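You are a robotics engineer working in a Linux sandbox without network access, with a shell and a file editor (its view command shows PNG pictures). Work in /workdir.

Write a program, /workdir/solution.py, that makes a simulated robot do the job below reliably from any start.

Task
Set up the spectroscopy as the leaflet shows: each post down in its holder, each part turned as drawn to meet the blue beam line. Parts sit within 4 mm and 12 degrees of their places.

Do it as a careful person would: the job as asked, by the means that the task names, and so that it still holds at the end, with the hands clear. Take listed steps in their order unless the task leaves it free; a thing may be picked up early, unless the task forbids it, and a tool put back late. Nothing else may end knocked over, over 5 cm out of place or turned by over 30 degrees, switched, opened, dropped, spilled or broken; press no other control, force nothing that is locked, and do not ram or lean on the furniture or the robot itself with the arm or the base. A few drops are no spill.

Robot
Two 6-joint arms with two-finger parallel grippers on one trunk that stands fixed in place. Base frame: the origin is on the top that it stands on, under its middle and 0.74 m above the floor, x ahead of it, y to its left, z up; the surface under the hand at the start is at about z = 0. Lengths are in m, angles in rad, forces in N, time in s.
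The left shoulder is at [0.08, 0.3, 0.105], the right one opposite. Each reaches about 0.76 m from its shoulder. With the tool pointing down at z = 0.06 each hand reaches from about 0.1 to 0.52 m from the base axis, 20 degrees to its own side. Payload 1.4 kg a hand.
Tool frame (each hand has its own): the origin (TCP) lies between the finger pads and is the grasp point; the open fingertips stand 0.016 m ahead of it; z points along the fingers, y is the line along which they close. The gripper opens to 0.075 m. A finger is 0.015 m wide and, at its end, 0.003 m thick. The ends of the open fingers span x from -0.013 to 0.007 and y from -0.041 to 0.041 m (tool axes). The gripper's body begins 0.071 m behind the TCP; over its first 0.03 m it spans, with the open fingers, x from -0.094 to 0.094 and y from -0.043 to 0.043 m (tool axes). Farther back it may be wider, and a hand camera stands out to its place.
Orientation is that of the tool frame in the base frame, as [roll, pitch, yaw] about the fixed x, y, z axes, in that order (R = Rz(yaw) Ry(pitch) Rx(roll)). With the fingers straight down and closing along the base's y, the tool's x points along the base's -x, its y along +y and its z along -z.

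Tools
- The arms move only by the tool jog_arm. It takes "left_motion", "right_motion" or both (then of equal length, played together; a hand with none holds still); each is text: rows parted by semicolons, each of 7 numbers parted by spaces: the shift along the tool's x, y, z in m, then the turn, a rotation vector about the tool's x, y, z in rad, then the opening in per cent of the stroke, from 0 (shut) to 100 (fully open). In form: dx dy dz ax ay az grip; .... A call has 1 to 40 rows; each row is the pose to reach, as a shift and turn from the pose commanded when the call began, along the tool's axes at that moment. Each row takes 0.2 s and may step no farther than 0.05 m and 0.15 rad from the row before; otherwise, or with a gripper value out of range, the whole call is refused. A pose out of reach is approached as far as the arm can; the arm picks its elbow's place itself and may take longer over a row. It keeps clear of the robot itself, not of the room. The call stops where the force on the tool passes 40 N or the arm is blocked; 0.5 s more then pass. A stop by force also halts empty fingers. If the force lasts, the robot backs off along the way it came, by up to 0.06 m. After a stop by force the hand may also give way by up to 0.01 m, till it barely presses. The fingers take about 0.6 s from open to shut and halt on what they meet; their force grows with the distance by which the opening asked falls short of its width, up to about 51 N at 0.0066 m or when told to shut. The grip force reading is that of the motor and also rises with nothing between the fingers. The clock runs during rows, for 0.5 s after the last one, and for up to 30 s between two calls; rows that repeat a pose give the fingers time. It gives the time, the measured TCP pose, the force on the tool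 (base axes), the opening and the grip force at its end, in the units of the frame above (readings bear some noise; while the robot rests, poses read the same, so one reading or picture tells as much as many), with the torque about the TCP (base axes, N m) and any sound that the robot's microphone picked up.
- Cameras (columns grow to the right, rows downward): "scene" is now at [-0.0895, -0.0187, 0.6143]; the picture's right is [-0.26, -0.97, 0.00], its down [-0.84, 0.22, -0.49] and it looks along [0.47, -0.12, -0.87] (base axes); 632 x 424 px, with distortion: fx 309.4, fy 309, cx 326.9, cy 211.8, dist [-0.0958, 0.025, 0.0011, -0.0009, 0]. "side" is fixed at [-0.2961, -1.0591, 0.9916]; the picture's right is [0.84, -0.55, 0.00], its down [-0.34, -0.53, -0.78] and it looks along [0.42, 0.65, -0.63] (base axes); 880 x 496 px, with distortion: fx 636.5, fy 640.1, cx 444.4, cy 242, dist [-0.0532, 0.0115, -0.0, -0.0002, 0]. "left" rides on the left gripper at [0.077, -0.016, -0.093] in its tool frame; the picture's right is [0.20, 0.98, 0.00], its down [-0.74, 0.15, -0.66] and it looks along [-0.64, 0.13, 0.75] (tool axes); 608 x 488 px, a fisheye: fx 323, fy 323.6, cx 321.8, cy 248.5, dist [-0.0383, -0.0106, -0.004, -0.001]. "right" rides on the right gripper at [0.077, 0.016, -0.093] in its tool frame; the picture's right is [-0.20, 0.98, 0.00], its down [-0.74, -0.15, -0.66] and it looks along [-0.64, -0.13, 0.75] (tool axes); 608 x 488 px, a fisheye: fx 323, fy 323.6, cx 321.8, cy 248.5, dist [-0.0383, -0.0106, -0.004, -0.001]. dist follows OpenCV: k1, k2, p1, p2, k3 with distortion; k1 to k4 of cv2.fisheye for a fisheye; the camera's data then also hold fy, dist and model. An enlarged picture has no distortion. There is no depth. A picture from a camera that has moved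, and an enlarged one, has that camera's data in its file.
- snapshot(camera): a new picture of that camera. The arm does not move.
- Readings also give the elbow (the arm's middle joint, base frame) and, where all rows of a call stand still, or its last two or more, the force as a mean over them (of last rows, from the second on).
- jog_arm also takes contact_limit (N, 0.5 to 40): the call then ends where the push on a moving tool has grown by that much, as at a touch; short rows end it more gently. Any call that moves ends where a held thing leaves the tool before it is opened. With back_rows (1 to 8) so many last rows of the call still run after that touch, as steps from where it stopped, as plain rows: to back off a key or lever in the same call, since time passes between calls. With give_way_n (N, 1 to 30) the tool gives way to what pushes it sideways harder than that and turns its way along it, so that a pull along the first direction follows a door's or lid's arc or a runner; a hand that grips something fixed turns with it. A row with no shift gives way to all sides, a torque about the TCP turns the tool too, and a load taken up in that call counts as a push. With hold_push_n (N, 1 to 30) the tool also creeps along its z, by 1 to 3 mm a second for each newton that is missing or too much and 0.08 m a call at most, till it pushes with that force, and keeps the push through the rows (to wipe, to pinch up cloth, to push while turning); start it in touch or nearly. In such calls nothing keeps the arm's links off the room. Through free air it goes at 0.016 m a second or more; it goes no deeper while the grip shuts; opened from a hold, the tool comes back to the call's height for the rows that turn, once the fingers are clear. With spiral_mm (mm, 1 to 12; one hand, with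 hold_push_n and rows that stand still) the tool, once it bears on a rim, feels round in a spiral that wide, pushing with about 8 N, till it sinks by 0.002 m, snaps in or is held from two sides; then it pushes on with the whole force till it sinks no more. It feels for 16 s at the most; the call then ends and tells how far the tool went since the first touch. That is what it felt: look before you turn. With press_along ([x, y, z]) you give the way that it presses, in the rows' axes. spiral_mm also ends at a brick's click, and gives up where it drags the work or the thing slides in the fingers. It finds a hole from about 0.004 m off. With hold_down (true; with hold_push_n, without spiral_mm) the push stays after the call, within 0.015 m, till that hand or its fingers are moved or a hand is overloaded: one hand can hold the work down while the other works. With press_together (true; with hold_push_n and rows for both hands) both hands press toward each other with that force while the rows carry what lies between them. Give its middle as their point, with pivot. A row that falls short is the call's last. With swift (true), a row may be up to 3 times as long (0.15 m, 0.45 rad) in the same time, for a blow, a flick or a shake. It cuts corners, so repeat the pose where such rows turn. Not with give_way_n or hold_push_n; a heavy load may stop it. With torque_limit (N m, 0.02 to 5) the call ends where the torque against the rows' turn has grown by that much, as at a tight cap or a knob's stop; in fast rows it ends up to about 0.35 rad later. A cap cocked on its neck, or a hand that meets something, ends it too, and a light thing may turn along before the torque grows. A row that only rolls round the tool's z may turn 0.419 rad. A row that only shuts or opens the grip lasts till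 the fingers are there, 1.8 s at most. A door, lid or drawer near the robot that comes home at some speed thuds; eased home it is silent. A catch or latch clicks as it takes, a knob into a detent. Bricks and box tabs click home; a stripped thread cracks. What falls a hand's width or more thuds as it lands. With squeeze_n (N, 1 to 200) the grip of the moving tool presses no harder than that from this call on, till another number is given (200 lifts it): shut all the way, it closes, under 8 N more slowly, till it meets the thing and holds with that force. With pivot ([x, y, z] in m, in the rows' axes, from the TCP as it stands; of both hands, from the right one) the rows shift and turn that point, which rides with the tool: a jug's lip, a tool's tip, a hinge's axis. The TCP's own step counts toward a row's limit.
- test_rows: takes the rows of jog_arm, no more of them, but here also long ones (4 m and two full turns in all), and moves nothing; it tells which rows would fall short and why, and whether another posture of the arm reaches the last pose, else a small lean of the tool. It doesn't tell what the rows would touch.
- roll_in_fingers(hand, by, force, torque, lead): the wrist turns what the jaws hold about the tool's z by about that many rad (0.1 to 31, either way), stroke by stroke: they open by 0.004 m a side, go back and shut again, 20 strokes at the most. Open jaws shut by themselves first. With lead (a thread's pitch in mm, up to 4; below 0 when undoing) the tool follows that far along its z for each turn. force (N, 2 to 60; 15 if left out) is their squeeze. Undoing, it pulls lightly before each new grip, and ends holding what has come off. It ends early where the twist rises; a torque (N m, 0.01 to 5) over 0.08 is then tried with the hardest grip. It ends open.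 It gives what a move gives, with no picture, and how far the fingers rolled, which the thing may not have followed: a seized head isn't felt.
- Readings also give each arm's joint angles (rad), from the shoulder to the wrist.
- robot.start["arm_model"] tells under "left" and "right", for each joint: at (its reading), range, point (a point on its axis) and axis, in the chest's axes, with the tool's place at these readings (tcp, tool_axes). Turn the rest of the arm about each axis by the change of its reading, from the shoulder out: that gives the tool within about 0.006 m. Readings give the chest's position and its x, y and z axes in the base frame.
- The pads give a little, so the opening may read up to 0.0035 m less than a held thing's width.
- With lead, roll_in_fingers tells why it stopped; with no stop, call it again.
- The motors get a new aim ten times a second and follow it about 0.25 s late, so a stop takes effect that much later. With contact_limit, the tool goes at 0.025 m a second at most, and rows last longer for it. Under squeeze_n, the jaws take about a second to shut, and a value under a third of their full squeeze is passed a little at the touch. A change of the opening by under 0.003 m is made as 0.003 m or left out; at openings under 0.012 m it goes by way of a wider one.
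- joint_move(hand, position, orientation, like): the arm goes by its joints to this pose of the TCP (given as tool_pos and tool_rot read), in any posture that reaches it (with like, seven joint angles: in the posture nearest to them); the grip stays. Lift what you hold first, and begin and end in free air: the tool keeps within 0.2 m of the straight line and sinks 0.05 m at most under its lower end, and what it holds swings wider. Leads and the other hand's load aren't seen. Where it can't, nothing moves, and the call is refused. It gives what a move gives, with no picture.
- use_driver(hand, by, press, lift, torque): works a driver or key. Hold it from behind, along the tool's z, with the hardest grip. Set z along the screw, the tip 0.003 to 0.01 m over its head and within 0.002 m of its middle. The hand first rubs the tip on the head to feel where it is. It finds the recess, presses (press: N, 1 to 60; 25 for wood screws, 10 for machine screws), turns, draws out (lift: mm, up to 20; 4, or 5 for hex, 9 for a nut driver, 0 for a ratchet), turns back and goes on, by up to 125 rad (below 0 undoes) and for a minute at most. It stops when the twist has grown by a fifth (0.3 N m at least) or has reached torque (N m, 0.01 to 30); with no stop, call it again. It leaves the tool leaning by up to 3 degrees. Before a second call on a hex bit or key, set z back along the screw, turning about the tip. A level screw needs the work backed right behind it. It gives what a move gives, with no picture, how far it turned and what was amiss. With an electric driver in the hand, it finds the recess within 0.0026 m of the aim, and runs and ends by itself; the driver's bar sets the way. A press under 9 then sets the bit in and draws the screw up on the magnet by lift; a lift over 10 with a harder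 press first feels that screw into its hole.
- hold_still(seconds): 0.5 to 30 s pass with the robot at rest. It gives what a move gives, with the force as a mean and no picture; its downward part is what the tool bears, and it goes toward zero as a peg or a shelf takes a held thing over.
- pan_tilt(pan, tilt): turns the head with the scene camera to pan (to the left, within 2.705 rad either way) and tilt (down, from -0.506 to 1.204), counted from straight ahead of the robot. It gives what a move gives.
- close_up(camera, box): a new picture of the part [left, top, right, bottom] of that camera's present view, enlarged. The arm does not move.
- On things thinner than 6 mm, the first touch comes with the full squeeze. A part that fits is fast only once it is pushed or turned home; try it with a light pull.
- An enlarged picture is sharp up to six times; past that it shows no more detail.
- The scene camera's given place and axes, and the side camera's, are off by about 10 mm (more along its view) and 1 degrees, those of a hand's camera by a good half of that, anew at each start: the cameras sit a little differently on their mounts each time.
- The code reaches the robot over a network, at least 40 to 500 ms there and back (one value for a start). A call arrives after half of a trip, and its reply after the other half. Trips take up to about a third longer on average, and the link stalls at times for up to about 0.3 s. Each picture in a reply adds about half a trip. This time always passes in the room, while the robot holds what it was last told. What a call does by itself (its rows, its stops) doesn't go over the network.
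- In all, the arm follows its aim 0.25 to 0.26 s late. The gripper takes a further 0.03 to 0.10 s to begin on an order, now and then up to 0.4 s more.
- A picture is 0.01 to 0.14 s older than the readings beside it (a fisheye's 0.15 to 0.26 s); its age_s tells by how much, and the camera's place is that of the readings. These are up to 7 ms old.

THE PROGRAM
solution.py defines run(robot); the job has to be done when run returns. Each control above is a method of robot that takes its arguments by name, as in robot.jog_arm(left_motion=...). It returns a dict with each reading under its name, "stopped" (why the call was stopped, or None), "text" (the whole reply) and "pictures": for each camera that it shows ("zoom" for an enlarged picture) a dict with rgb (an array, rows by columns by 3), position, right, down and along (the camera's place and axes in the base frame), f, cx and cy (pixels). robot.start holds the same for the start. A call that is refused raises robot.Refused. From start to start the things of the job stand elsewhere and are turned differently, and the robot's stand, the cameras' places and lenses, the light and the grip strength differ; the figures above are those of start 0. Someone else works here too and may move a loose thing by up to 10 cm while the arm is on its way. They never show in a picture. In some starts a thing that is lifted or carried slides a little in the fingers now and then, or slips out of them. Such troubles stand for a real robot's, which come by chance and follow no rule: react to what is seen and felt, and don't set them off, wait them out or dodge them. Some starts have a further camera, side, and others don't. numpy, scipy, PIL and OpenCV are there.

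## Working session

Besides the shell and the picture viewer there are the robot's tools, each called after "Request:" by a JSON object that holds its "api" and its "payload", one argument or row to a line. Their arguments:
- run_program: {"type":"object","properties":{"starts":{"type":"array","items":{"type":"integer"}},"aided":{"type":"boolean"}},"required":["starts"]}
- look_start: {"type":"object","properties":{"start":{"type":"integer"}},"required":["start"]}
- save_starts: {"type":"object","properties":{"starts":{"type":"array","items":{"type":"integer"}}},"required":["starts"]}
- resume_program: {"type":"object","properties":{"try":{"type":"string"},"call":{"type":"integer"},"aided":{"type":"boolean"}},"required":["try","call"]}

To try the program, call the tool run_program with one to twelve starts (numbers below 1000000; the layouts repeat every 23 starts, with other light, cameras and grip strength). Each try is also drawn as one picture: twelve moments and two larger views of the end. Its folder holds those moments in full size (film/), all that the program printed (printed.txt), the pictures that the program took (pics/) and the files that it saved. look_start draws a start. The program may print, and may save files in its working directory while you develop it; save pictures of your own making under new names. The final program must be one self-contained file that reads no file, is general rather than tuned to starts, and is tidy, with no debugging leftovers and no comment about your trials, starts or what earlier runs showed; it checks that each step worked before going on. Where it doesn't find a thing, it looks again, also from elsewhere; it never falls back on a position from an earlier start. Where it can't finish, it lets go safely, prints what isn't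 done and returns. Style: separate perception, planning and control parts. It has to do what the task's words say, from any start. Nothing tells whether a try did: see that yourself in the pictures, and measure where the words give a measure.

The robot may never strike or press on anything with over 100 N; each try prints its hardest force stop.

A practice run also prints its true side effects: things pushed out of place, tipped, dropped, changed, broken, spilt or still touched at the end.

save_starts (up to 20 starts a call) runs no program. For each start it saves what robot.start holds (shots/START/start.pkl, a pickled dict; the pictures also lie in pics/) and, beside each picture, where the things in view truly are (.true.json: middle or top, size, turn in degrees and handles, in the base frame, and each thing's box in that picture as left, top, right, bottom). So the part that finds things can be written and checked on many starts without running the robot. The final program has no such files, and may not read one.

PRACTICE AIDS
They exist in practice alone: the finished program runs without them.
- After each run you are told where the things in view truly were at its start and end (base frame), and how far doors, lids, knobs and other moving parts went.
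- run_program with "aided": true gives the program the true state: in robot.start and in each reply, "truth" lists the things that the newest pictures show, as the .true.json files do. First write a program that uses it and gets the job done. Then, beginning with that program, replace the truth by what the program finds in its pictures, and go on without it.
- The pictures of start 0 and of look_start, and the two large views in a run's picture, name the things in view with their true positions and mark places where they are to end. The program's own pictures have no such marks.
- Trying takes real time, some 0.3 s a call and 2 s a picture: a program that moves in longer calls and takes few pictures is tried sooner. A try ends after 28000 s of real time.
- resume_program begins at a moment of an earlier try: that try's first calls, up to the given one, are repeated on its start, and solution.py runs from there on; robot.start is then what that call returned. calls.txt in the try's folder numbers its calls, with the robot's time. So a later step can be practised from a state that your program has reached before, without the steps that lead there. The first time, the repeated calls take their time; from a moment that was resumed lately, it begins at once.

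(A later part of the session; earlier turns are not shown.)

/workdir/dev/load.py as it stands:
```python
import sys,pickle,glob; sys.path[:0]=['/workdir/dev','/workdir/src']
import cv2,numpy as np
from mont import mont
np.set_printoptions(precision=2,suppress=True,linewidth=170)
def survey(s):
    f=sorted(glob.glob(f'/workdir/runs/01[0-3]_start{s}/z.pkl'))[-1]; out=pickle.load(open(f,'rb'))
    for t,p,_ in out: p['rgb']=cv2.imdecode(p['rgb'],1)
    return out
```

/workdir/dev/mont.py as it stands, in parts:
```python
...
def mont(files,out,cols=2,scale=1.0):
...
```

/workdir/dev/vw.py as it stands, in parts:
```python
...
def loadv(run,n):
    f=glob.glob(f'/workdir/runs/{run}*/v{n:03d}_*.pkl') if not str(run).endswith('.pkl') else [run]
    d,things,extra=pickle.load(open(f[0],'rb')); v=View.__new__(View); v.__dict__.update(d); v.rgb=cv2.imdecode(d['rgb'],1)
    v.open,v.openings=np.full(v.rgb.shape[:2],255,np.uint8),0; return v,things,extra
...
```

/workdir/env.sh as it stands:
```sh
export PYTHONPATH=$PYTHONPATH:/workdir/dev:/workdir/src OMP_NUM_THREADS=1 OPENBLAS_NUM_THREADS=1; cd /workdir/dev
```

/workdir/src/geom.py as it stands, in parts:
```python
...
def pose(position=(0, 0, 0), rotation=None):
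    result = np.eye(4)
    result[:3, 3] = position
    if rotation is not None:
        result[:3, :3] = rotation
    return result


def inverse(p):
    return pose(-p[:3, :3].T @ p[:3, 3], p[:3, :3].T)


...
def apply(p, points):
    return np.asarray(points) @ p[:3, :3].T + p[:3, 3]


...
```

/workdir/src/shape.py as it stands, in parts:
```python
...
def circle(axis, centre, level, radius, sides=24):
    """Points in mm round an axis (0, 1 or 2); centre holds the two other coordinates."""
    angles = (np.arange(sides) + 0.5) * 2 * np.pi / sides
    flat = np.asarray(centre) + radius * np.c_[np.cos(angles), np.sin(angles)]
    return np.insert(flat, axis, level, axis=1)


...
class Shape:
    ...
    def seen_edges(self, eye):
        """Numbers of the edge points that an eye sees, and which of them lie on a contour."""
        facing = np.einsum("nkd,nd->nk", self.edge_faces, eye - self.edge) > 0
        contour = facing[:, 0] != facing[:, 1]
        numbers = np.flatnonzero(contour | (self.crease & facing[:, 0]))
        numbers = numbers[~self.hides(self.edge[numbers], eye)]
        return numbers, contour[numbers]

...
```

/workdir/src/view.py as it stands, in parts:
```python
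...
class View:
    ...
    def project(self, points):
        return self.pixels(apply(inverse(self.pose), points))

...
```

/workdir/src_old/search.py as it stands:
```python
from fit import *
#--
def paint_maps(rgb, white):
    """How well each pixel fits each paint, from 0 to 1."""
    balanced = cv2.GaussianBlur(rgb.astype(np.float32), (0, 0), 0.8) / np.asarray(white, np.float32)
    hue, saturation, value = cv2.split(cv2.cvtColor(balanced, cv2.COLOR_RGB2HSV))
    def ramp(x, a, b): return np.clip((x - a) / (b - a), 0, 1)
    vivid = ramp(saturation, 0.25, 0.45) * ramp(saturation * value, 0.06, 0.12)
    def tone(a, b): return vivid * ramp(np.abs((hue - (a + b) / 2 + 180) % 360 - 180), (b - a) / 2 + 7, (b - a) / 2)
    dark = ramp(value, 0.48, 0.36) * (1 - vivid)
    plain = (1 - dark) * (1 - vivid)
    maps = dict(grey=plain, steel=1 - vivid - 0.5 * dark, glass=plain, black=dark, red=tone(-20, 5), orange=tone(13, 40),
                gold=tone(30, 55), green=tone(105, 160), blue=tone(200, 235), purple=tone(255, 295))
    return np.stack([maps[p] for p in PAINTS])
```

View /workdir/pics/a.png

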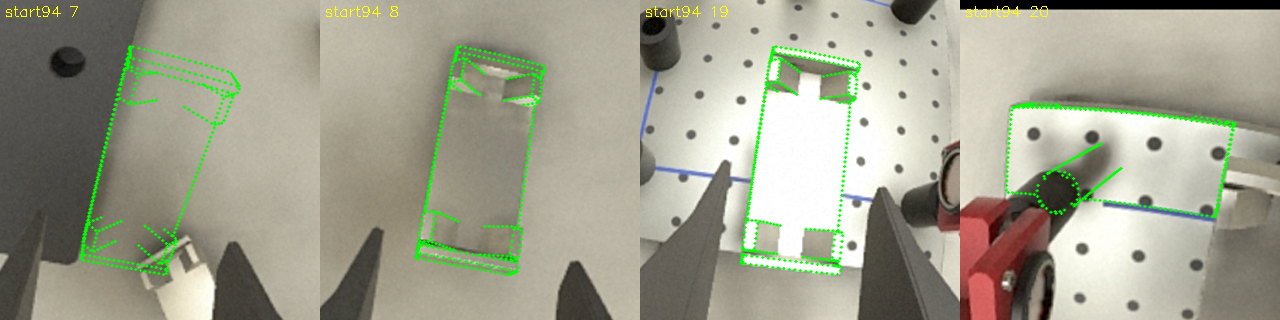

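```bash
cd /workdir; . env.sh; grep -n "review cradle\|PLAN cradle\|room for" /workdir/runs/023_start94/log.txt | cut -c1-150 | head -30; cat vw.py; cat /workdir/src/fit.py
```

```text
131:[ 284  232] PLAN cradle 3.0 L w36/52/52 lean 0/0 goal
164:[ 337  284] PLAN cradle 6.2 L w36/52/52 lean 11/45 H1, L~ w36/52/52 lean 0/0 goal
230:[ 452  377] PLAN cradle 2.3 L~ w36/52/52 lean 0/0 goal
236:[ 461  387] PLAN cradle inf 
338:[ 631  543] PLAN cradle inf 
339:[ 631  543] PLAN cradle inf 
340:[ 632  543] PLAN cradle inf 
622:[1091  954]   review cradle 0.15 w1.7 [-0.6 -2.   2.6] [-0.9  0.2 -1.2]
623:[1091  954] PLAN cradle inf 
624:[1091  954] PLAN cradle inf 
625:[1091  954] PLAN cradle inf 
626:[1092  954] PLAN cradle inf 
645:[1113  980]   review cradle 0.22 w1.9 [-0.4  2.3  0.6] [0.7 0.3 0.6]
646:[1113  980] PLAN cradle inf 
647:[1113  980] PLAN cradle inf 
648:[1113  980] PLAN cradle inf 
649:[1114  980] PLAN cradle inf 
668:[1135 1005]   review cradle 0.14 w2.4 [ 0.3 -0.2 -1.2] [-0.1 -0.5  0.2]
"""python vw.py run n1 n2 ...: crops of saved hand views with the fitted edges"""
from load import *
from goals import *
def loadv(run,n):
    f=glob.glob(f'/workdir/runs/{run}*/v{n:03d}_*.pkl') if not str(run).endswith('.pkl') else [run]
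    d,things,extra=pickle.load(open(f[0],'rb')); v=View.__new__(View); v.__dict__.update(d); v.rgb=cv2.imdecode(d['rgb'],1)
    v.open,v.openings=np.full(v.rgb.shape[:2],255,np.uint8),0; return v,things,extra
def loadw(run):
    d=pickle.load(open(sorted(glob.glob(f'/workdir/runs/{run}*/world*.pkl'),key=lambda f:int(f.split('world')[-1][:-4]))[0],'rb')); W=World([np.array([.06,.3,0]),np.array([.06,-.3,0])]); W.put_board(d['board'])
    W.stands=[Thing(STANDS[k],p) for k,p in d['stands']]; W.leaflet=[Thing(LEAFLET,p) for p in d['leaflet']]; W.parts=[Thing(KINDS[k].shape,p,KINDS[k]) for k,p in d['parts']]; W.trodden=[p.centre[:2] for p in W.parts]; W.models=d['models']; return W
def crop(v,things,size=420,pad=1.25,extra=(),gain=1.0,text=''):
    sh,w=things[0]; px=v.project(apply(w,sh.corners)); m=(px.min(0)+px.max(0))/2; h=np.ptp(px,axis=0).max()/2*pad; s=size/(2*h)
    A=np.array([[s,0,-s*(m[0]-h)],[0,s,-s*(m[1]-h)]]); im=cv2.warpAffine(v.rgb[...,::-1],A,(size,size),flags=cv2.INTER_CUBIC); im=np.clip(255*(im/255.)**(1/gain),0,255).astype(np.uint8)
    for k,(sh,w) in enumerate(list(things)+list(extra)):
        n,_=sh.seen_edges(apply(inverse(w),v.pose[:3,3]))
        for p in v.project(apply(w,sh.edge[n]))@A[:,:2].T+A[:,2]: cv2.circle(im,tuple(np.clip(p*8,-1e5,1e5).round().astype(int).tolist()),7,[(0,255,0),(255,255,0),(255,0,255)][min(k,2)],-1,cv2.LINE_AA,3)
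    cv2.putText(im,text,(4,16),0,.5,(0,255,255),1); return im
if __name__=='__main__':
    import os
    ims=[]
    for n in map(int,sys.argv[2:]):
        v,t,e=loadv(sys.argv[1],n); ims.append(crop(v,[(KINDS[k].shape,w) for k,w in t],pad=float(os.environ.get('PAD',1.3)),gain=float(os.environ.get('GAIN',1.3)),text=str(n)))
    mont(ims,'/workdir/pics/a.png',min(3,len(ims)))
from view import *
from body import *
#--
# ======================================================================
# Perception, part 2: fitting a shape to a picture
# ======================================================================

def hidden(view, points, blockers):
    """Which points lie outside the picture or behind one of the blockers (things, or rows of balls)."""
    eye = view.pose[:3, 3]
    result = ~view.inside(view.project(points))
    rays, depth = unit(points - eye), np.linalg.norm(points - eye, axis=1)
    for blocker in blockers:
        is_thing = isinstance(blocker, Thing)
        balls = np.r_[blocker.centre, blocker.shape.radius + MM][None] if is_thing else blocker
        along = np.clip(rays @ (balls[:, :3] - eye).T, 0, depth[:, None])
        distance = ((balls[:, :3] - eye) ** 2).sum(1) - 2 * along * (rays @ (balls[:, :3] - eye).T) + along ** 2
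        behind = (distance < balls[:, 3] ** 2).any(1) & ~result
        if is_thing and behind.any():
            back = inverse(blocker.pose)
            behind[behind] = blocker.shape.hides(apply(back, points[behind]), apply(back, eye), blocker.halo)
        result |= behind
    return result


class EdgeMatches:
    """For each edge point of a shape in sight, the picture's edges along its normal."""

    def __init__(self, view, shape, where, reach, blockers):
        numbers, contour = shape.seen_edges(apply(inverse(where), view.pose[:3, 3]))
        points = apply(where, shape.edge[numbers])
        pixels = view.project(points)
        tangent = view.project(points + MM * shape.edge_along[numbers] @ where[:3, :3].T) - pixels
        length = np.minimum(np.linalg.norm(tangent, axis=1) / (MM * view.scale(points)), 1)
        weight = length * np.where(contour, 1.0, 0.6 * shape.edge_sharp[numbers])
        keep = (length > 0.2) & ~hidden(view, points, blockers)
        self.in_sight = weight[keep].sum() / (weight.sum() + 1e-9)
        self.points, self.pixels, self.weight = shape.edge[numbers[keep]], pixels[keep], weight[keep]
        self.normal = unit(tangent[keep])[:, ::-1] * (1, -1)
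        _, tensor, floor = layers(view)
        steps = np.arange(-np.ceil(reach) - 1, np.ceil(reach) + 1.1)
        spots = self.pixels[:, None] + steps[:, None] * self.normal[:, None]
        profile = across(sample(tensor, spots), self.normal[:, :1], self.normal[:, 1:])
        before, here, after = profile[:, :-2], profile[:, 1:-1], profile[:, 2:]
        peak = np.maximum(np.where((here > before) & (here >= after), here, 0) - floor, 0)
        bend = np.maximum(2 * here - before - after, 1e-9)
        self.offset = steps[1:-1] + np.clip(0.5 * (after - before) / bend, -0.5, 0.5)
        self.clear, self.strong = peak / (peak + floor), peak / (peak + 0.08)

    def met(self, spread):
        """How well each point is met by an edge, and how well it would be by chance."""
        met = [(self.clear * np.exp(-0.5 * (self.offset / spread - at) ** 2)).max(1, initial=0)
               for at in (0, -5, -3.5, 3.5, 5)]
        return met[0], np.mean(met[1:], axis=0)

    def length_met(self, spread):
        """The length of the picture's edges that are explained, and that of the shape's; overlaps count once."""
        met, chance = self.met(spread)
        apart = (self.pixels[:, None] - self.pixels).astype(np.float32)
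        aside = (apart * self.normal[:, None]).sum(2)
        crowd = np.exp(-(apart ** 2).sum(2) / 72 - aside ** 2 / 9) * (self.normal @ self.normal.T) ** 2
        return (met - 0.5 * chance - 0.15) @ (1 / crowd.sum(1)), (1 / crowd.sum(1)).sum()

    def share_met(self, spread):
        """The share of the edges that are met beyond chance, all directions counting about alike."""
        met, chance = self.met(spread)
        angles = np.arctan2(self.normal[:, 1], self.normal[:, 0])
        weights = self.weight * np.cos(angles - np.arange(6)[:, None] * np.pi / 6) ** 10
        counts = weights.sum(1) / (weights.sum() + 1e-9)
        chance = 0.6 * chance @ weights.T / (weights.sum(1) + 1e-9)
        shares = np.maximum(weights @ met / (weights.sum(1) + 1e-9) - chance, 0) / (1 - chance)
        return float(np.average((shares + 0.02) ** 0.3, weights=counts ** 0.25 + 1e-9) ** (1 / 0.3))


def pose_error(where, reference, middle):
    """Shift of a shape's middle and its turn, from a reference pose, in the world's axes."""
    return np.r_[apply(where, middle) - apply(reference, middle), turn_vector(where[:3, :3] @ reference[:3, :3].T)]


def belief(reference, shifts, turns, axes=np.eye(3)):
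    """A pose that is expected, with its information matrix from the spreads along and about the axes."""
    frame = np.kron(np.eye(2), axes)
    return reference, frame @ np.diag(np.r_[shifts * np.ones(3), turns * np.ones(3)] ** -2.0) @ frame.T


def fit_pose(view, shape, where, beliefs, blockers, reach=4 * MM):
    """Moves a shape till its edges lie on the picture's. Gives the pose and its information matrix."""
    first = max(reach * view.scale(apply(where, shape.middle)), 2.5)
    for pixel_reach in np.r_[np.geomspace(first, 2, 2 + int(np.log(first / 2) / 0.45)), 2]:
        matches = EdgeMatches(view, shape, where, pixel_reach, blockers)
        spread = pixel_reach / 2.5
        for _ in range(3):
            centre, points = apply(where, shape.middle), apply(where, matches.points)
            pixels = view.project(points + 1e-4 * np.r_[[np.zeros(3)], np.eye(3)][:, None])
            slope = (((pixels[1:] - pixels[0]) * matches.normal).sum(2) / 1e-4).T
            slope = np.c_[slope, np.cross(points - centre, slope)]
            miss = matches.offset - ((pixels[0] - matches.pixels) * matches.normal).sum(1, keepdims=True)
            vote = (matches.clear * (0.15 + matches.strong) * np.exp(-0.5 * (miss / spread) ** 2)) ** 2
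            total = vote.sum(1) + 1e-12
            weight = 0.5 * matches.weight * np.sqrt(total) / (np.sqrt(total) + 0.15) / (1 + spread ** 2)
            information = slope.T @ (slope * weight[:, None])
            pull = slope.T @ (weight * (vote * miss).sum(1) / total)
            for reference, strength in beliefs:
                information = information + strength
                pull = pull - strength @ pose_error(where, reference, shape.middle)
            step = np.linalg.solve(information + np.diag([3e3] * 3 + [5] * 3), pull)
            where = shifted(turned_about(where, centre, turn(step[3:])), step[:3])
    return where, information


def edge_spread(view, shape, where):
    return np.clip(0.5 * MM * view.scale(apply(where, shape.middle)), 0.8, 2.0)


def likeness(view, shape, where, blockers):
    """How well the picture bears a pose out, from 0 to 1, and the share of the shape that is in sight."""
    spread = edge_spread(view, shape, where)
    matches = EdgeMatches(view, shape, where, 6 * spread, blockers)
    numbers, slant = shape.seen_skin(apply(inverse(where), view.pose[:3, 3]))
    points = apply(where, shape.skin[numbers])
    weight = slant * PAINT_WEIGHTS[shape.skin_paint[numbers]] * ~hidden(view, points, blockers)
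    fits = view.paints(sample(layers(view)[0], view.project(points))[None])
    fits = fits[shape.skin_paint[numbers], 0, np.arange(len(numbers))]
    paint = float(fits @ weight / (weight.sum() + 1e-9))
    return matches.share_met(spread) * paint * ramp(matches.in_sight, 0.05, 0.3), matches.in_sight


def rival_fit(view, shape, where, starts, expected, blockers):
    """A fit from one of the starts that the picture bears out clearly better than the given pose, or None."""
    spread = edge_spread(view, shape, where)
    met, length = EdgeMatches(view, shape, where, 6 * spread, blockers).length_met(spread)
    least, best_gain, best = max(likeness(view, shape, where, blockers)[0], 0.25), 0.0, None
    for start in starts:
        fit = fit_pose(view, shape, start, [expected], blockers, 5 * MM)
        if likeness(view, shape, fit[0], blockers)[0] > least:
            error = np.linalg.norm(pose_error(fit[0], where, shape.middle).reshape(2, 3), axis=1)
            gain = (EdgeMatches(view, shape, fit[0], 6 * spread, blockers).length_met(spread)[0] - met) / (length + 1)
            gain -= min(0.03 + error @ (6, 0.35), 0.2)
            if gain > best_gain:
                best_gain, best = gain, fit
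    return best
```

```bash
cd /workdir; cat src/world.py
```

```text
from search import *
#--
# ======================================================================
# Perception, part 4: what stands on the table, and where
# ======================================================================

IN_STAND, ON_CELL_REST = 4 * MM, 7.3 * MM
LEVELS = (0.0, IN_STAND, ON_CELL_REST, 12 * MM, BOARD_TOP, 26 * MM, HOLDER_FLOOR)
SURE, BORNE_OUT = 0.48, 0.29


class World:
    def __init__(self, feet):
        self.feet = [Thing(ARM_FOOT, pose(foot), halo=5 * MM) for foot in feet]
        self.plate, self.holders, self.stands, self.leaflet, self.parts = None, [], [], [], []
        self.area, self.trodden, self.foreseen = ((-0.1, 0.72), (-0.8, 0.8)), [], []

    @property
    def board(self):
        return self.plate.pose

    def put_board(self, where):
        self.plate = Thing(PLATE, where)
        self.holders = [Thing(HOLDER, where @ pose((*seat, 0))) for seat in HOLDERS]

    def things(self, but=()):
        fixtures = ([self.plate] if self.plate else []) + self.holders + self.stands + self.leaflet + self.feet
        return [thing for thing in fixtures + self.parts + self.foreseen if thing not in but]

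    def under(self, part):
        """The things that a part lies on or in."""
        foot = part.centre * (1, 1, 0) + Z * lowest(part.shape, part.pose)
        return [thing for thing in self.things(but=[part]) if thing.centre[2] < part.centre[2]
                and thing.shape.distances(apply(inverse(thing.pose), foot[None]))[0] < 4 * MM]

    def riders(self, part):
        """The parts that lie on a part."""
        return [other for other in self.parts if not (part.held or other.held or other.kind.has_post)
                and part in self.under(other)]

    def levels(self, kind, where):
        """Heights on which a part in about this pose could rest."""
        centre, on_post = apply(where, kind.shape.centre_of_mass), kind.has_post and where[2, 2] > 0.95
        for support in [self.plate] + self.stands:
            if np.all(np.abs(apply(inverse(support.pose), centre)[:2]) < support.shape.high[:2]):
                levels = [support.shape.high[2]]
                if support is self.plate:
                    near = min(np.linalg.norm((holder.pose - where)[:2, 3]) for holder in self.holders) < 12 * MM
                    return [HOLDER_FLOOR] if near and on_post else levels
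                if support.shape is STANDS[2]:
                    return [ON_CELL_REST] if kind.name == "cell" else levels
                return levels + [IN_STAND] * bool(on_post)
        return [0.0]


def lowest(shape, where):
    return apply(where, shape.corners)[:, 2].min()


def grid_over(area, step):
    (x0, x1), (y0, y1) = area
    return np.reshape([(x, y, 0) for x in np.arange(x0 + step / 2, x1 + step / 2, step)
                       for y in np.arange(y0 + step / 2, y1 + step / 2, step)], (-1, 3))


def area_round(point, reach, within=((-1, 1), (-1, 1))):
    return [(max(value - reach, low), min(value + reach, high)) for value, (low, high) in zip(point, within)]


def best_views(views, points, radius):
    """For each point the number of the view that shows its surroundings best, or -1."""
    rooms = []
    for view in views:
        pixels, scale = view.project(points), view.scale(points)
        room = np.minimum(pixels, view.size - pixels).min(1) / scale
        rooms.append(np.where(room > 0, np.minimum(room / radius, 1) ** 2 * scale + room, 0))
    return np.where(np.max(rooms, axis=0) > 0, np.argmax(rooms, axis=0), -1)


def guesses_in(views, shape, paint, turns, area, grain, blockers, twins, count):
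    """The likeliest poses of a shape in an area of the table, each with the view that shows it best."""
    spots = grid_over(area, 14 * grain)
    height = np.mean([(rotation @ shape.middle)[2] - lowest(shape, pose(rotation=rotation)) for rotation in turns])
    numbers, guesses = best_views(views, spots + height * Z, shape.radius + 7 * grain), []
    for number, view in enumerate(views):
        own = spots[numbers == number]
        if len(own):
            own = own[shows_paint(view, paint, own + height * Z, 7 * grain + 0.5 * shape.radius)]
            for spot in own[~hidden(view, own + (height + 0.04) * Z, blockers)]:
                for first in range(0, len(turns), 100):
                    guesses += scan(view, shape, turns[first:first + 100], spot, grain)
    guesses = [where for _, where in best_guesses(guesses, shape, twins, count)]
    middles = np.reshape([apply(where, shape.middle) for where in guesses], (-1, 3))
    return [(views[n], where) for n, where in zip(best_views(views, middles, shape.radius), guesses) if n >= 0]


def find_fixture(views, shape, paint, turns, area, grain, blockers, slack):
    """Score and pose of something that stands flat on the table."""
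    found = [(0.0, None)]
    for view, where in guesses_in(views, shape, paint, turns, area, grain, [], [np.eye(4)], 5):
        flat = belief(where, (0.03, 0.03, slack), (slack, slack, 0.5))
        where = fit_pose(view, shape, where, [flat], blockers, 1.4 * grain)[0]
        found.append((likeness(view, shape, where, blockers)[0], where))
    return max(found, key=lambda pair: pair[0])


def flattened(where):
    return pose(where[:3, 3] * (1, 1, 0), turn(Z * heading(where)))


def ball_clouds(balls):
    return [ball[:3] + ball[3] * np.r_[SLAB_NORMALS, -SLAB_NORMALS] for ball in balls]


def find_fixtures(world, views, robot_balls):
    """Finds the leaflet and the stands, which the hands have to keep clear of."""
    turns = [turn(Z * angle) for angle in np.arange(-0.3, 0.31, 0.05)]
    score, where = find_fixture(views, LEAFLET, None, turns, ((0.47, 0.7), (-0.55, 0.55)), 9 * MM, [robot_balls], 2 * MM)
    world.leaflet = [Thing(LEAFLET, flattened(where))] if score > 0.1 else []
    world.area = area_round(where[:3, 3], 0.62, world.area) if world.leaflet else world.area
    world.stands = []
    for shape in STANDS:
        things, grain = world.things(), max(3 * MM, shape.radius / 18)
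        for view in views:
            view.leave_out(ball_clouds(robot_balls) + [cloud for thing in things for cloud in thing.clouds()])
        score, where = find_fixture(views, shape, "black", spins(30, np.pi), ((0.05, 0.68), world.area[1]), grain,
                                    things + [robot_balls], 2 * MM)
        trace('fixture', score, where)
        if score > 0.1:
            world.stands.append(Thing(shape, flattened(where)))


def settle_guess(world, view, kind, where, blockers):
    """Fits a guessed pose on each level that could bear it. Gives the best score and the part."""
    shape, eye, fits = kind.shape, view.pose[:3, 3], []
    ray = eye - apply(where, shape.middle)

    def rated(fitted):
        score, in_sight = likeness(view, shape, fitted, blockers)
        return score * ramp(in_sight, 0.1, 0.45)

    starts = [(level, shifted(where, ray * (level - lowest(shape, where)) / ray[2])) for level in LEVELS]
    for start in [p for level, p in starts if np.abs(np.subtract(world.levels(kind, p), level)).min() < 1e-4] or [where]:
        fit = fit_pose(view, shape, start, [belief(start, (0.01, 0.01, 1.5 * MM), (0.02, 0.02, 0.3))], blockers)
        fits.append((rated(fit[0]), *fit))
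    best = max(fits, key=lambda fit: fit[0])
    if best[0] > 0.08:
        fit = fit_pose(view, shape, best[1], [belief(best[1], (0.01, 0.01, 5 * MM), 0.25)], blockers, 6 * MM)
        best = max(best, (0.88 * rated(fit[0]), *fit), key=lambda fit: fit[0])
    part = Thing(shape, best[1], kind)
    part.information, part.seen_in = best[2], view
    return best[0], part


def overlaps(world, part, parts):
    """Whether a part would stand where one of the parts or something else is."""
    points, upright = apply(part.pose, part.shape.skin[::5]), part.kind.has_post and part.pose[2, 2] > 0.95
    solids = parts + world.feet + world.leaflet + ([] if upright else world.stands + world.holders)
    return (any(np.linalg.norm(part.centre - other.centre) < 0.4 * min(part.shape.radius, other.shape.radius)
                for other in parts)
            or any((other.shape.distances(apply(inverse(other.pose), points)) < -MM).mean() > 0.1 for other in solids))


def turns_of(kind, thoroughness):
    """Orientations to try: the usual ways to stand, then the other ways, then any."""
    if thoroughness < 2:
        rests = kind.other_rests if thoroughness else kind.usual_rests
    else:
        heights = 1 - (2 * np.arange(40) + 1) / 40
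        rests = [turn_between(np.r_[np.sqrt(1 - h * h) * np.array([np.cos(2.4 * k), np.sin(2.4 * k)]), h], Z)
                 for k, h in enumerate(heights)]
    count = 16 if thoroughness == 2 else 28
    return [spin @ rest for rest in rests
            for spin in (spins(count // kind.fold, 2 * np.pi / kind.fold) if abs(rest[2, 2]) > 0.99 else spins(count))]


def search_parts(world, views, kind, wanted, blockers, area, thoroughness):
    """Scored finds of a kind of part that are not among the world's parts yet, the best first."""
    turns, things = turns_of(kind, thoroughness), world.things()
    if not turns:
        return []
    lookalikes = world.parts + (world.holders + world.feet if kind.paint in (None, "black") else [])
    clouds = [cloud for thing in lookalikes for cloud in thing.clouds()]
    for blocker in blockers:
        clouds += blocker.clouds() if isinstance(blocker, Thing) else ball_clouds(blocker)
    for view in views:
        view.leave_out(clouds)
    guesses = guesses_in(views, kind.shape, kind.paint, turns, area, 3 * MM, world.leaflet, kind.symmetries,
                         3 + 3 * wanted + 4 * thoroughness)
    finds = []
    for score, part in sorted((settle_guess(world, view, kind, where, things + blockers) for view, where in guesses),
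                              key=lambda find: -find[0]):
        if not overlaps(world, part, world.parts + [other for _, other in finds]):
            finds.append((score, part))
    return finds


def loosened(information, shift, twist):
    return np.linalg.inv(np.linalg.inv(information + np.eye(6)) + np.diag(np.repeat([shift, twist], 3) ** 2))


def seated_information(part):
    """What is known of a part's pose from its being in its seat: little of its height and its turn."""
    play = (0.5 * MM, 0.012) if part.kind.has_post else (2 * MM, 0.08)
    return belief(part.pose, (play[0], play[0], 4 * MM), (play[1], play[1], 0.15))[1]


def refit(view, part, blockers, shift):
    """Fits a part anew in another picture, whose camera may be off by shift.

    Gives the score, the share in sight and the part as it is seen now."""
    expected = (part.pose, loosened(part.information, shift, 0.006))
    again = Thing(part.shape, part.pose, part.kind)
    again.pose, again.information = fit_pose(view, part.shape, part.pose, [expected], blockers, max(2 * shift + MM, 4 * MM))
    return *likeness(view, part.shape, again.pose, blockers), again


def shaken(view, part, blockers):
    """A part fitted anew that may lie shifted or tilted: its score, and the part as it is seen now."""
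    nudges = np.r_[np.eye(6), -np.eye(6)] * np.repeat([6 * MM, 0.2], 3)
    middle = pose(part.shape.middle)
    starts = [part.pose @ middle @ nudge(vector) @ inverse(middle) for vector in nudges]
    again = Thing(part.shape, part.pose, part.kind)
    rival = rival_fit(view, part.shape, part.pose, starts, belief(part.pose, 7 * MM, 0.2), blockers)
    again.pose, again.information = rival or (part.pose, part.information)
    return likeness(view, part.shape, again.pose, blockers)[0], again


def missing_kinds(world):
    """How many of each kind of part are not known, coloured kinds first, as they are easiest to tell."""
    kinds = sorted(KINDS.values(), key=lambda kind: kind.paint in (None, "black"))
    counts = [sum(step[0] is kind for step in STEPS.values()) - sum(part.kind is kind for part in world.parts)
              for kind in kinds]
    return [(kind, count) for kind, count in zip(kinds, counts) if count > 0]


def credit(world, part, standpoints, shift=3 * MM):
    """How well the standpoints with the best sight of a part bear it out, how many they count for, and the
    part as they show it together.

    A standpoint is a list of views from one place, with what blocks their sight."""
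    sights = []
    for views, blockers in standpoints:
        number = best_views(views, part.centre[None], part.shape.radius)[0]
        if number >= 0 and views[number].scale(part.centre) > 550:
            view, blockers = views[number], world.things(but=[part]) + blockers
            open_share = 1 - hidden(view, apply(part.pose, part.shape.hull_points[::4]), blockers).mean()
            sights.append((open_share * view.scale(part.centre), view, blockers))
    total, weights, telling = 0.0, 0.0, []
    for _, view, blockers in sorted(sights, key=lambda sight: -sight[0])[:5]:
        score, in_sight, again = refit(view, part, blockers, shift)
        weight = ramp(in_sight, 0.25, 0.8) * ramp(view.scale(part.centre), 400, 1200)
        total, weights = total + weight * score, weights + weight
        telling += [(weight * score, view, blockers)] * bool(view is not part.seen_in and weight * score > 0.2)
    for _, view, blockers in sorted(telling, key=lambda sight: sight[0]):
        part = refit(view, part, blockers, shift)[2]
    return total / (weights + 0.25), weights, part


def find_missing(world, searched, standpoints, thoroughness, area):
    """Adds the missing parts that one view shows beyond doubt, or that several agree on.

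    Gives the scored finds that remain in doubt."""
    doubtful = []
    for views, blockers in searched:
        for kind, count in missing_kinds(world):
            finds = search_parts(world, views, kind, count, blockers, area, thoroughness)[:count + 2]
            for score, part in (find for find in finds if count and find[0] > 0.13):
                share, weight, again = credit(world, part, standpoints)
                trace('cand', kind.name, thoroughness, score, share, weight, part)
                if (share > BORNE_OUT and weight > 1.5) or (score > SURE and not thoroughness and share > 0.2):
                    world.parts.append(again)
                    count -= 1
                else:
                    doubtful.append((max(share, 0.6 * score) / (1 + thoroughness), part))
    return doubtful
```

```bash
cd /workdir; . env.sh; cat > full.py <<'E'
"""python full.py run:n ... whole saved views"""
from vw import *
ims=[]
for a in sys.argv[1:]:
    r,ns=a.split(':')
    for n in map(int,ns.split(',')):
        v,t,e=loadv(r,n); im=np.ascontiguousarray(v.rgb[...,::-1]); im=np.clip(255*(im/255.)**(1/float(os.environ.get('GAIN',1.0))),0,255).astype(np.uint8)
        for k,w in t:
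            sh=KINDS[k].shape; nn,_=sh.seen_edges(apply(inverse(w),v.pose[:3,3]))
            for p in v.project(apply(w,sh.edge[nn]))[::2]: cv2.circle(im,tuple(np.clip(p,-1e4,1e4).round().astype(int).tolist()),0,(0,255,0),-1)
        cv2.putText(im,'%s %d'%(r[-7:],n),(4,16),0,.5,(0,255,255),1); ims.append(im)
mont(ims,'/workdir/pics/a.png',min(2,len(ims)))
E
sed -i '2a import os' full.py; python full.py 023_start94:19,20; sed -n 228,237p /workdir/runs/023_start94/log.txt | cut -c1-200
```

```text
[ 452  377]   dots [ 0.6 -0.3  0. ] [-0.1 -0.1 -0.1]
[ 452  377]   update cradle 0.47 sight 1.00 [-0.5  0.   1.7] [-0.1  0.1  0.3] at [224.4  95.7  62.8] v019_cradle
[ 452  377] PLAN cradle 2.3 L~ w36/52/52 lean 0/0 goal
[ 456  384]    mv l 30 d 47.7 err [-0.7  0.5 -0.6] [0.3 0.4 0.2] F [-1.4  1.2 -2.3] w 52.5   
[ 458  387]    mv l 13 d 37.8 err [ 0.7 -0.3  1.8] [-0.1 -0.1  0.2] F [ 0.3 -0.6  0.9] w 52.5   
[ 459  387]   dots [-0.3 -1.1  0.2] [-0.1  0.1 -0. ]
[ 460  387]   update cradle 0.37 sight 1.00 [-53.5  37.5 -10.4] [  96.  -151.1    6.9] at [170.9 133.2  52.4] v020_cradle
[ 460  387] PRINT the cradle lies differently than planned for
[ 461  387] PLAN cradle inf 
[ 461  387] PLAN cube table 5.5 L w32/48/48 lean 30/30 goal
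```

View /workdir/pics/a.png

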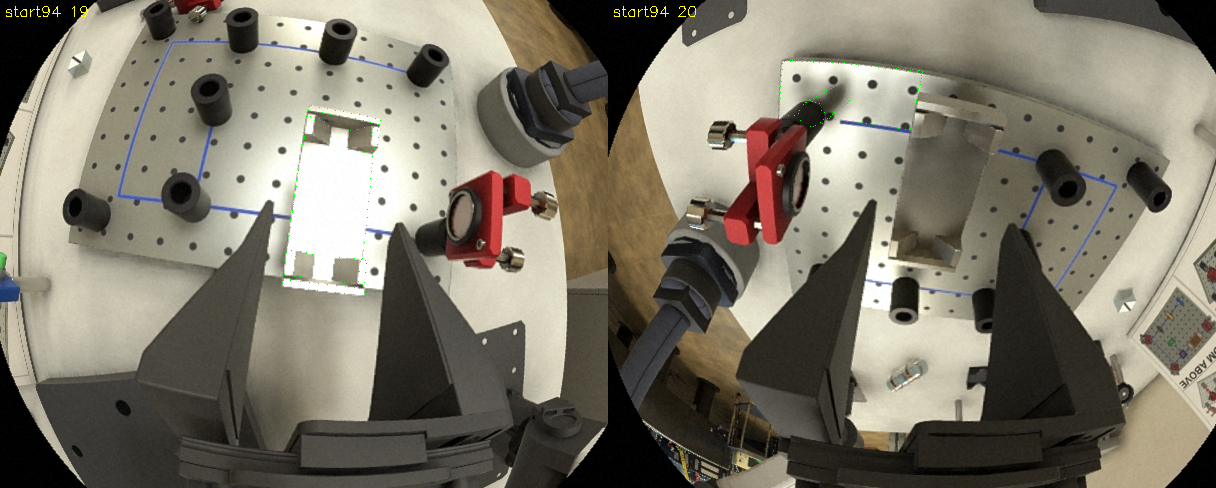

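```bash
cd /workdir; . env.sh; cat rp.py | head -50; cat ../src/space.py; grep -n "can't follow" -B6 -A3 /workdir/runs/023_start80/log.txt | cut -c1-170; grep -m1 -A13 "world" /workdir/runs/023_start80/log.txt
```

```text
"""replay of saved surveys"""
from load import *
from goals import *
import time,os,json
from truth import truth
def unpack(p):
    v=View.__new__(View); v.__dict__.update(p); v.rgb=cv2.imdecode(p['rgb'],1); v.open,v.openings=np.full(v.rgb.shape[:2],255,np.uint8),0; return v
def sp(x): return [unpack(v) for v in x[0]],[b if not isinstance(b,tuple) else Thing(FINGERS[b[0]],b[1],halo=1.2*MM) for b in x[1]]
def folder(L):
    c=[f for f in glob.glob('/workdir/runs/0*_start*/standpoints.pkl') if int(f.split('start')[1].split('/')[0])%23==L]
    return os.path.dirname(sorted(c)[-1]) if c else None
def world_of(d,parts=True):
    w=pickle.load(open(d+'/world0.pkl','rb')); W=World([np.array([.06,.3,0]),np.array([.06,-.3,0])]); L=int(d.split('start')[1])%23
    class R: start=pickle.load(open(d+'/start.pkl' if os.path.exists(d+'/start.pkl') else f'/workdir/shots/{L}/start.pkl','rb'))
    R.start['pictures']=pickle.load(open(f'/workdir/shots/{L}/start.pkl','rb'))['pictures']
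    arms=[Arm(R,h) for h in('left','right')]; W=World([a.chain.base for a in arms])
    for a,(e,c) in zip(arms,w['models']): a.model.errors,a.model.camera=e,c; a.q=a.aim=PARK.copy()
    W.put_board(w['board']); W.stands=[Thing(STANDS[i],p) for i,p in w['stands']]; W.leaflet=[Thing(LEAFLET,p) for p in w['leaflet']]
    if parts: W.parts=[Thing(KINDS[n].shape,p,KINDS[n]) for n,p in w['parts']]; W.trodden=[p.centre[:2] for p in W.parts]
    return arms,W
def standpoints(d): return [sp(x) for x in pickle.load(open(d+'/standpoints.pkl','rb'))]
def extras(d): return [(a,p,[sp(x) for x in xs]) for a,p,xs in pickle.load(open(d+'/extra.pkl','rb'))] if os.path.exists(d+'/extra.pkl') else []
def kind_of(o): n=o['name']; return 'stand' if 'stand' in n or 'rest' in n else 'cube table' if 'table' in n else n.split()[-1]
def compare(W,L):
    T=[o for o in truth(L) if kind_of(o) in KINDS or kind_of(o)=='stand']; out=[]; mine=[(p.kind.name,p.centre) for p in W.parts]+[('stand',s.centre) for s in W.stands]
    for n,c in mine:
        o=min([o for o in T if kind_of(o)==n],key=lambda o:np.linalg.norm(c-o['centre']),default=None)
        if o is not None and np.linalg.norm(c-o['centre'])<.02: T.remove(o)
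        else: out.append('EXTRA %s %s'%(n,np.round(c*1e3)))
    return out+['MISSED %s %s'%(o['name'],np.round(np.array(o['centre'])*1e3)) for o in T]+['no leaflet']*(not W.leaflet)
if __name__=='__main__':
    import resource
    for L in map(int,sys.argv[1:]):
        d=folder(L); t=time.process_time(); arms,W=world_of(d); print(L,d[-11:],'was',compare(W,L)); W.parts=[]; S=standpoints(d)
        find_fixtures(W,S[0][0],S[0][1][0]); find_missing(W,S[:1],S[:1],0,W.area)
        H=[h for th in (0,1) for h in find_missing(W,S[:1],S[:13],th,W.area)]; print('   hints',[(p.kind.name,round(float(s),2),np.round(p.centre*1e3).tolist()) for s,p in sorted(H,key=lambda h:-h[0]) if p.kind in dict(missing_kinds(W))][:3])
        print('   now',compare(W,L),'%.0fs'%(time.process_time()-t),resource.getrusage(0).ru_maxrss//1024,'MB',flush=True)
from arm import *
#--
# ======================================================================
# Planning, part 1: free space and paths
# ======================================================================

PARK = np.array([0, -0.8, 1.85, 0.55, 1.57, -1.3])
ROOMY = 25 * MM
ABOVE_ALL = 0.13


def borne(gaps):
    """Gaps to what bears a part count for more, as they are well known and a touch does no harm."""
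    return 3 * gaps + 2 * MM


class Space:
    """What one arm has to keep clear of, with the other arm parked."""

    def __init__(self, world, arm, other, ignored=(), carriers=()):
        self.arm, self.carriers, self.feet = arm, carriers, [arm.chain.base, other.chain.base]
        self.things = world.things(but=[*ignored, arm.held, *world.feet])
        self.others = np.r_[POLE_BALLS, other.balls(PARK)]
        places = np.array([thing.centre for thing in world.parts + world.stands] + [(0.52, 0, 0)])
        self.low = np.array([-0.45, min(-0.52, places[:, 1].min() - 0.19)])
        self.high = np.array([max(0.66, places[:, 0].max() + 0.07), max(0.52, places[:, 1].max() + 0.19)])

    def room(self, balls):
        """Clearance, up to ROOMY, of each set of balls (sets, balls, 4)."""
        centres, radii = balls[..., :3].reshape(-1, 3), balls[..., 3].ravel()
        room = np.minimum(centres[:, :2] - self.low, self.high - centres[:, :2]).min(1) + ROOMY / 2
        room = np.minimum(np.minimum(room - radii, borne(centres[:, 2] - radii)), ROOMY)
        squares, low, high = (centres ** 2).sum(1), centres.min(0) - radii.max(), centres.max(0) + radii.max()
        for thing in self.things:
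            centre, reach = thing.centre, thing.shape.radius + ROOMY
            if np.all((centre + reach > low) & (centre - reach < high)):
                near = np.flatnonzero(squares - 2 * centres @ centre + centre @ centre < (reach + radii) ** 2)
                gaps = thing.shape.distances(apply(inverse(thing.pose), centres[near])) - radii[near]
                room[near] = np.minimum(room[near], borne(gaps) if thing in self.carriers else gaps)
        return room.reshape(balls.shape[:2]).min(1)

    def gaps(self, q, opening, load=None):
        """At joint angles (n, 6): the gaps to things, to the robot itself and to the table's top.

        A load is given as points in the tool frame."""
        balls = hand_balls(opening, self.arm.model.camera)
        outer = np.r_[balls[balls[:, 3] > 0], balls[balls[:, 3] == 0][::9]]
        if load is not None:
            load = np.c_[load, np.full(len(load), 1.5 * MM)]
            balls, outer = np.r_[balls, load], np.r_[outer, load[:18]]
        tools = self.arm.correction @ self.arm.model.tool(q)
        hand, outer, links = moved_balls(tools, balls), moved_balls(tools, outer), arm_balls(self.arm.chain, q)
        own = [ball_gaps(np.concatenate([outer, links], 1), self.others), ball_gaps(outer, links[:, :6]) + 5 * MM]
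        own += [(FOOT_HULL.depths(outer[..., :3] - foot).min(-1) - outer[..., 3]).min(1) for foot in self.feet]
        return np.array([np.minimum(self.room(hand), self.room(links)), np.min(own, axis=0),
                         (hand[..., 2] - hand[..., 3]).min(1)])

    def clearance(self, q, opening, load=None):
        return self.gaps(q, opening, load)[:2].min(0)

    def raised(self, q, height):
        """Joint angles with the arm swung up at the shoulder."""
        reach = np.linalg.norm((self.arm.chain.forward(q)[:3, 3] - self.arm.chain.base)[:2])
        return q - np.eye(6)[1] * height / max(reach, 0.25)

    def hoisted(self, q, height, outward=0.0):
        """Joint angles with the wrist higher, the hand leaning no more than it has to."""
        chain, tool = self.arm.chain, self.arm.chain.forward(q)
        shift = Z * height + outward * unit((tool[:3, 3] - chain.base) * (1, 1, 0))
        return np.clip(chain.solve(shifted(tool, shift))[0], chain.limits[:, 0] + 0.06, chain.limits[:, 1] - 0.06)

    def detours(self, start, goal, random):
        """Lists of joint angles to go by, the short and plain ones first."""
        heights = (0, 0.05), (0.05, 0), (0.05, 0.05), (0.04, 0.1), (0.1, 0.04), (0.1, 0.1), (0.15, 0.15), (0.22, 0.22)
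        plain = [[]] + [[lift(start, a), lift(goal, b)] for lift in (self.raised, self.hoisted) for a, b in heights]
        yield from sorted(plain, key=lambda vias: np.abs(np.diff([start, *vias, goal], axis=0)).max(1).sum())
        limits, model = self.arm.chain.limits, self.arm.model
        for k in range(160):
            ends = []
            for q in (start, goal):
                height, backed = random.uniform(0.02, 0.2), model.solve(model.tool(q) @ pose(-Z * random.uniform(0, 0.07)))
                ends.append([backed[0]] * int(backed[1] > 0.03 and k % 3 == 0))
                q = ends[-1][0] if ends[-1] else q
                ends[-1].append(self.hoisted(q, height, random.normal() * 0.05) if random.random() < 0.6
                                else self.raised(q, height))
            middle = ((ends[0][-1] + ends[1][-1]) / 2 if k % 2 else PARK) + random.normal(size=6) * 0.35
            yield ends[0] + [np.clip(middle, limits[:, 0] + 0.1, limits[:, 1] - 0.1)] * (k % 4 != 0) + ends[1][::-1]

    def route(self, goal, random):
        """Corners of a free path to the given joint angles, above all loose parts except near its ends."""
        arm = self.arm
        load = None if arm.held is None else apply(arm.hold, arm.held.shape.hull_points)
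        opening, ends = max(arm.opening, arm.width), np.array([arm.aim, goal])
        end_gaps, end_places = self.gaps(ends, opening, load), arm.model.tool(ends)[:, None, :3, 3]
        best, best_lack = None, np.inf
        for number, vias in enumerate(self.detours(*ends, random)):
            corners = np.array([arm.aim, *vias, goal])
            path = np.concatenate([np.linspace(a, b, int(np.abs(b - a).max() / 0.04) + 4)
                                   for a, b in zip(corners, corners[1:])])
            tools = arm.model.tool(path)
            margins = arm.model.solve(tools)[1]
            if margins.min() < min(0.04, *margins[[0, -1]]) - 0.005:
                continue
            away = tools[:, :3, 3] - end_places
            far, aside = np.linalg.norm(away, axis=2), np.linalg.norm(away[..., :2], axis=2)
            wanted = (end_gaps[..., None] - MM + np.array([0.15 * far, 0.15 * far, 0.9 * aside - 0.01])).min(1)
            lacks = np.minimum(wanted, [[18 * MM], [30 * MM], [ABOVE_ALL]]) - self.gaps(path, opening, load)
            lack = (lacks.max(1) * (1, 0.5, 0.12)).max()
            if lack < best_lack and (lack > 10 * MM or arm.permits(path)):
                best, best_lack = corners[1:], lack
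            if best_lack <= (0.5 * MM if number < 16 else 4 * MM):
                break
        trace('route', number, best_lack)
        if best_lack > 10 * MM:
            raise Barred("there is no free path")
        return best

    def viewpoints(self, target, distances, count, random):
        """Joint angles, far apart, from which the hand's camera sees a point of the table."""
        arm, size = self.arm, 6000
        chain, offset = arm.chain, target - arm.chain.base
        q = random.uniform((-0.8, -0.7, 0.5, 1.9, 0.95, -1.9), (0.8, 1.1, 2.4, 3.4, 2.2, 1.9), (size, 6))
        q[:, 0] += chain.sense * np.arctan2(offset[1], max(offset[0], 0.1))
        q[:, 3] -= q[:, 1] + q[:, 2]
        tools = arm.model.tool(q)
        cameras = tools @ arm.model.camera
        sight = target - cameras[:, :3, 3]
        distance, local = np.linalg.norm(sight, axis=1), (unit(sight)[:, None] @ cameras[:, :3, :3])[:, 0]
        cost = (np.linalg.norm(local - (0, -0.2, 0.98), axis=1) * 2 + unit(sight)[:, 2]
                + 8 * np.abs(distance - np.clip(distance, *distances)))
        cost[arm.model.solve(tools)[1] < 0.1] = np.inf
        order = np.argsort(cost)[:600]
        order = order[np.all(self.gaps(q[order], STROKE).T > (20 * MM, 35 * MM, ABOVE_ALL + 0.02), axis=1)][:60]
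        chosen = list(order[:1])
        while 0 < len(chosen) < min(count, len(order)):
            apart = np.linalg.norm((q[order, None] - q[chosen]) * (2, 1.5, 1.5, 1.5, 1.5, 0.5), axis=2).min(1)
            chosen.append(order[np.argmax(apart - cost[order])])
        return list(q[chosen])


def ball_gaps(balls, others):
    """Least gap between each set of balls (sets, n, 4) and other balls, one set of them or one for each."""
    a, b = balls[..., :3], others[..., :3]
    squares = (a * a).sum(-1)[..., None] + (b * b).sum(-1)[..., None, :] - 2 * a @ np.swapaxes(b, -1, -2)
    return (np.sqrt(np.abs(squares)) - balls[:, :, None, 3] - others[..., None, :, 3]).min((1, 2))
657-[1220 1024]   update cube table 0.67 sight 0.50 [-0.1  0.4  0.1] [ 0.  -0.1 -5.3] at [343.5  38.3  61.3] v099_cubetable
658-[1225 1028]    mv r 12 d 2.7 err [ 0.4 -0.3 -0.4] [-0.3 -0.3  0.1] F [2.6 3.3 1. ] w 19.5   
659-[1228 1031]    mv r 8 d 0.7 err [ 1.  -0.1 -0.1] [-0.1  0.  -0.1] F [0.4 1.3 0.8] w 19.5   
660-[1231 1033]    mv r 8 d 1.0 err [ 0.8  0.7 -0.4] [ 0.2 -0.  -0.2] F [0.5 0.2 0.2] w 19.5   
661-[1236 1036]    mv r 10 d 9.5 err [-0.4  0.2  8.7] [ 1.1 -1.   0.1] F [-1.4 -2.7  1.6] w 19.5   
662-[1236 1036]  down to -1.4 [ 3.2 -1.6  7.3] [ 1.1 -1.   0.1] F [-1.4 -2.7  1.6]
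663:[1236 1036] PRINT the arm can't follow the line
664-[1245 1043]    mv r 30 d 506.9 err [-3.3 -0.2 -3.1] [0.1 0.7 0.1] F [-3.4  0.7 -1.5] w 19.5   
665-[1246 1043]   inhand 0.46 0.46 [-0.4 -0.1  0.4] [ 0.  -0.2  0. ] v100_held
666-[1249 1047]    mv r 11 d 19.8 err [ 0.7 -0.5  1.7] [-0.1  0.2 -0.1] F [ 5.5 -1.9  0.2] w 19.5   
[ 269  228] world 3 1 []
[ 269  228]      cube table [399.  351.   34.6] [-0.  0.  1.] 76
[ 269  228]      detector [ 480.1 -194.3   52. ] [-0. -0.  1.] -121
[ 269  228]      collimator [574.2 275.4  45.6] [-0.  0.  1.] 113
[ 269  228]      cell [ 363.9 -562.9   12.3] [ 0. -0.  1.] 96
[ 269  228]      jacket [ 370.6 -430.9   14.8] [0. 0. 1.] 165
[ 269  228]      iris [ 177.  -326.3   50.2] [0. 0. 1.] -8
[ 269  228]      cube [ 538.1 -432.    10.1] [-0. -0.  1.] -9
[ 269  228]      mirror [191.6 351.6  21.9] [ 1. -0.  0.] -58
[ 269  228]      mirror [ 190.1 -242.8   22.7] [ 1. -0. -0.] -75
[ 269  228]      waveplate [333.7 133.3  47.7] [-0. -0.  1.] -1
[ 269  228]      mirror [ 197.8 -459.    21.5] [ 1. -0.  0.] 65
[ 269  228]      cradle [536.8 -10.1  35.8] [ 0.  -0.5 -0.9] -90
[ 270  228] PLAN early cradle, later inf, now inf 
```

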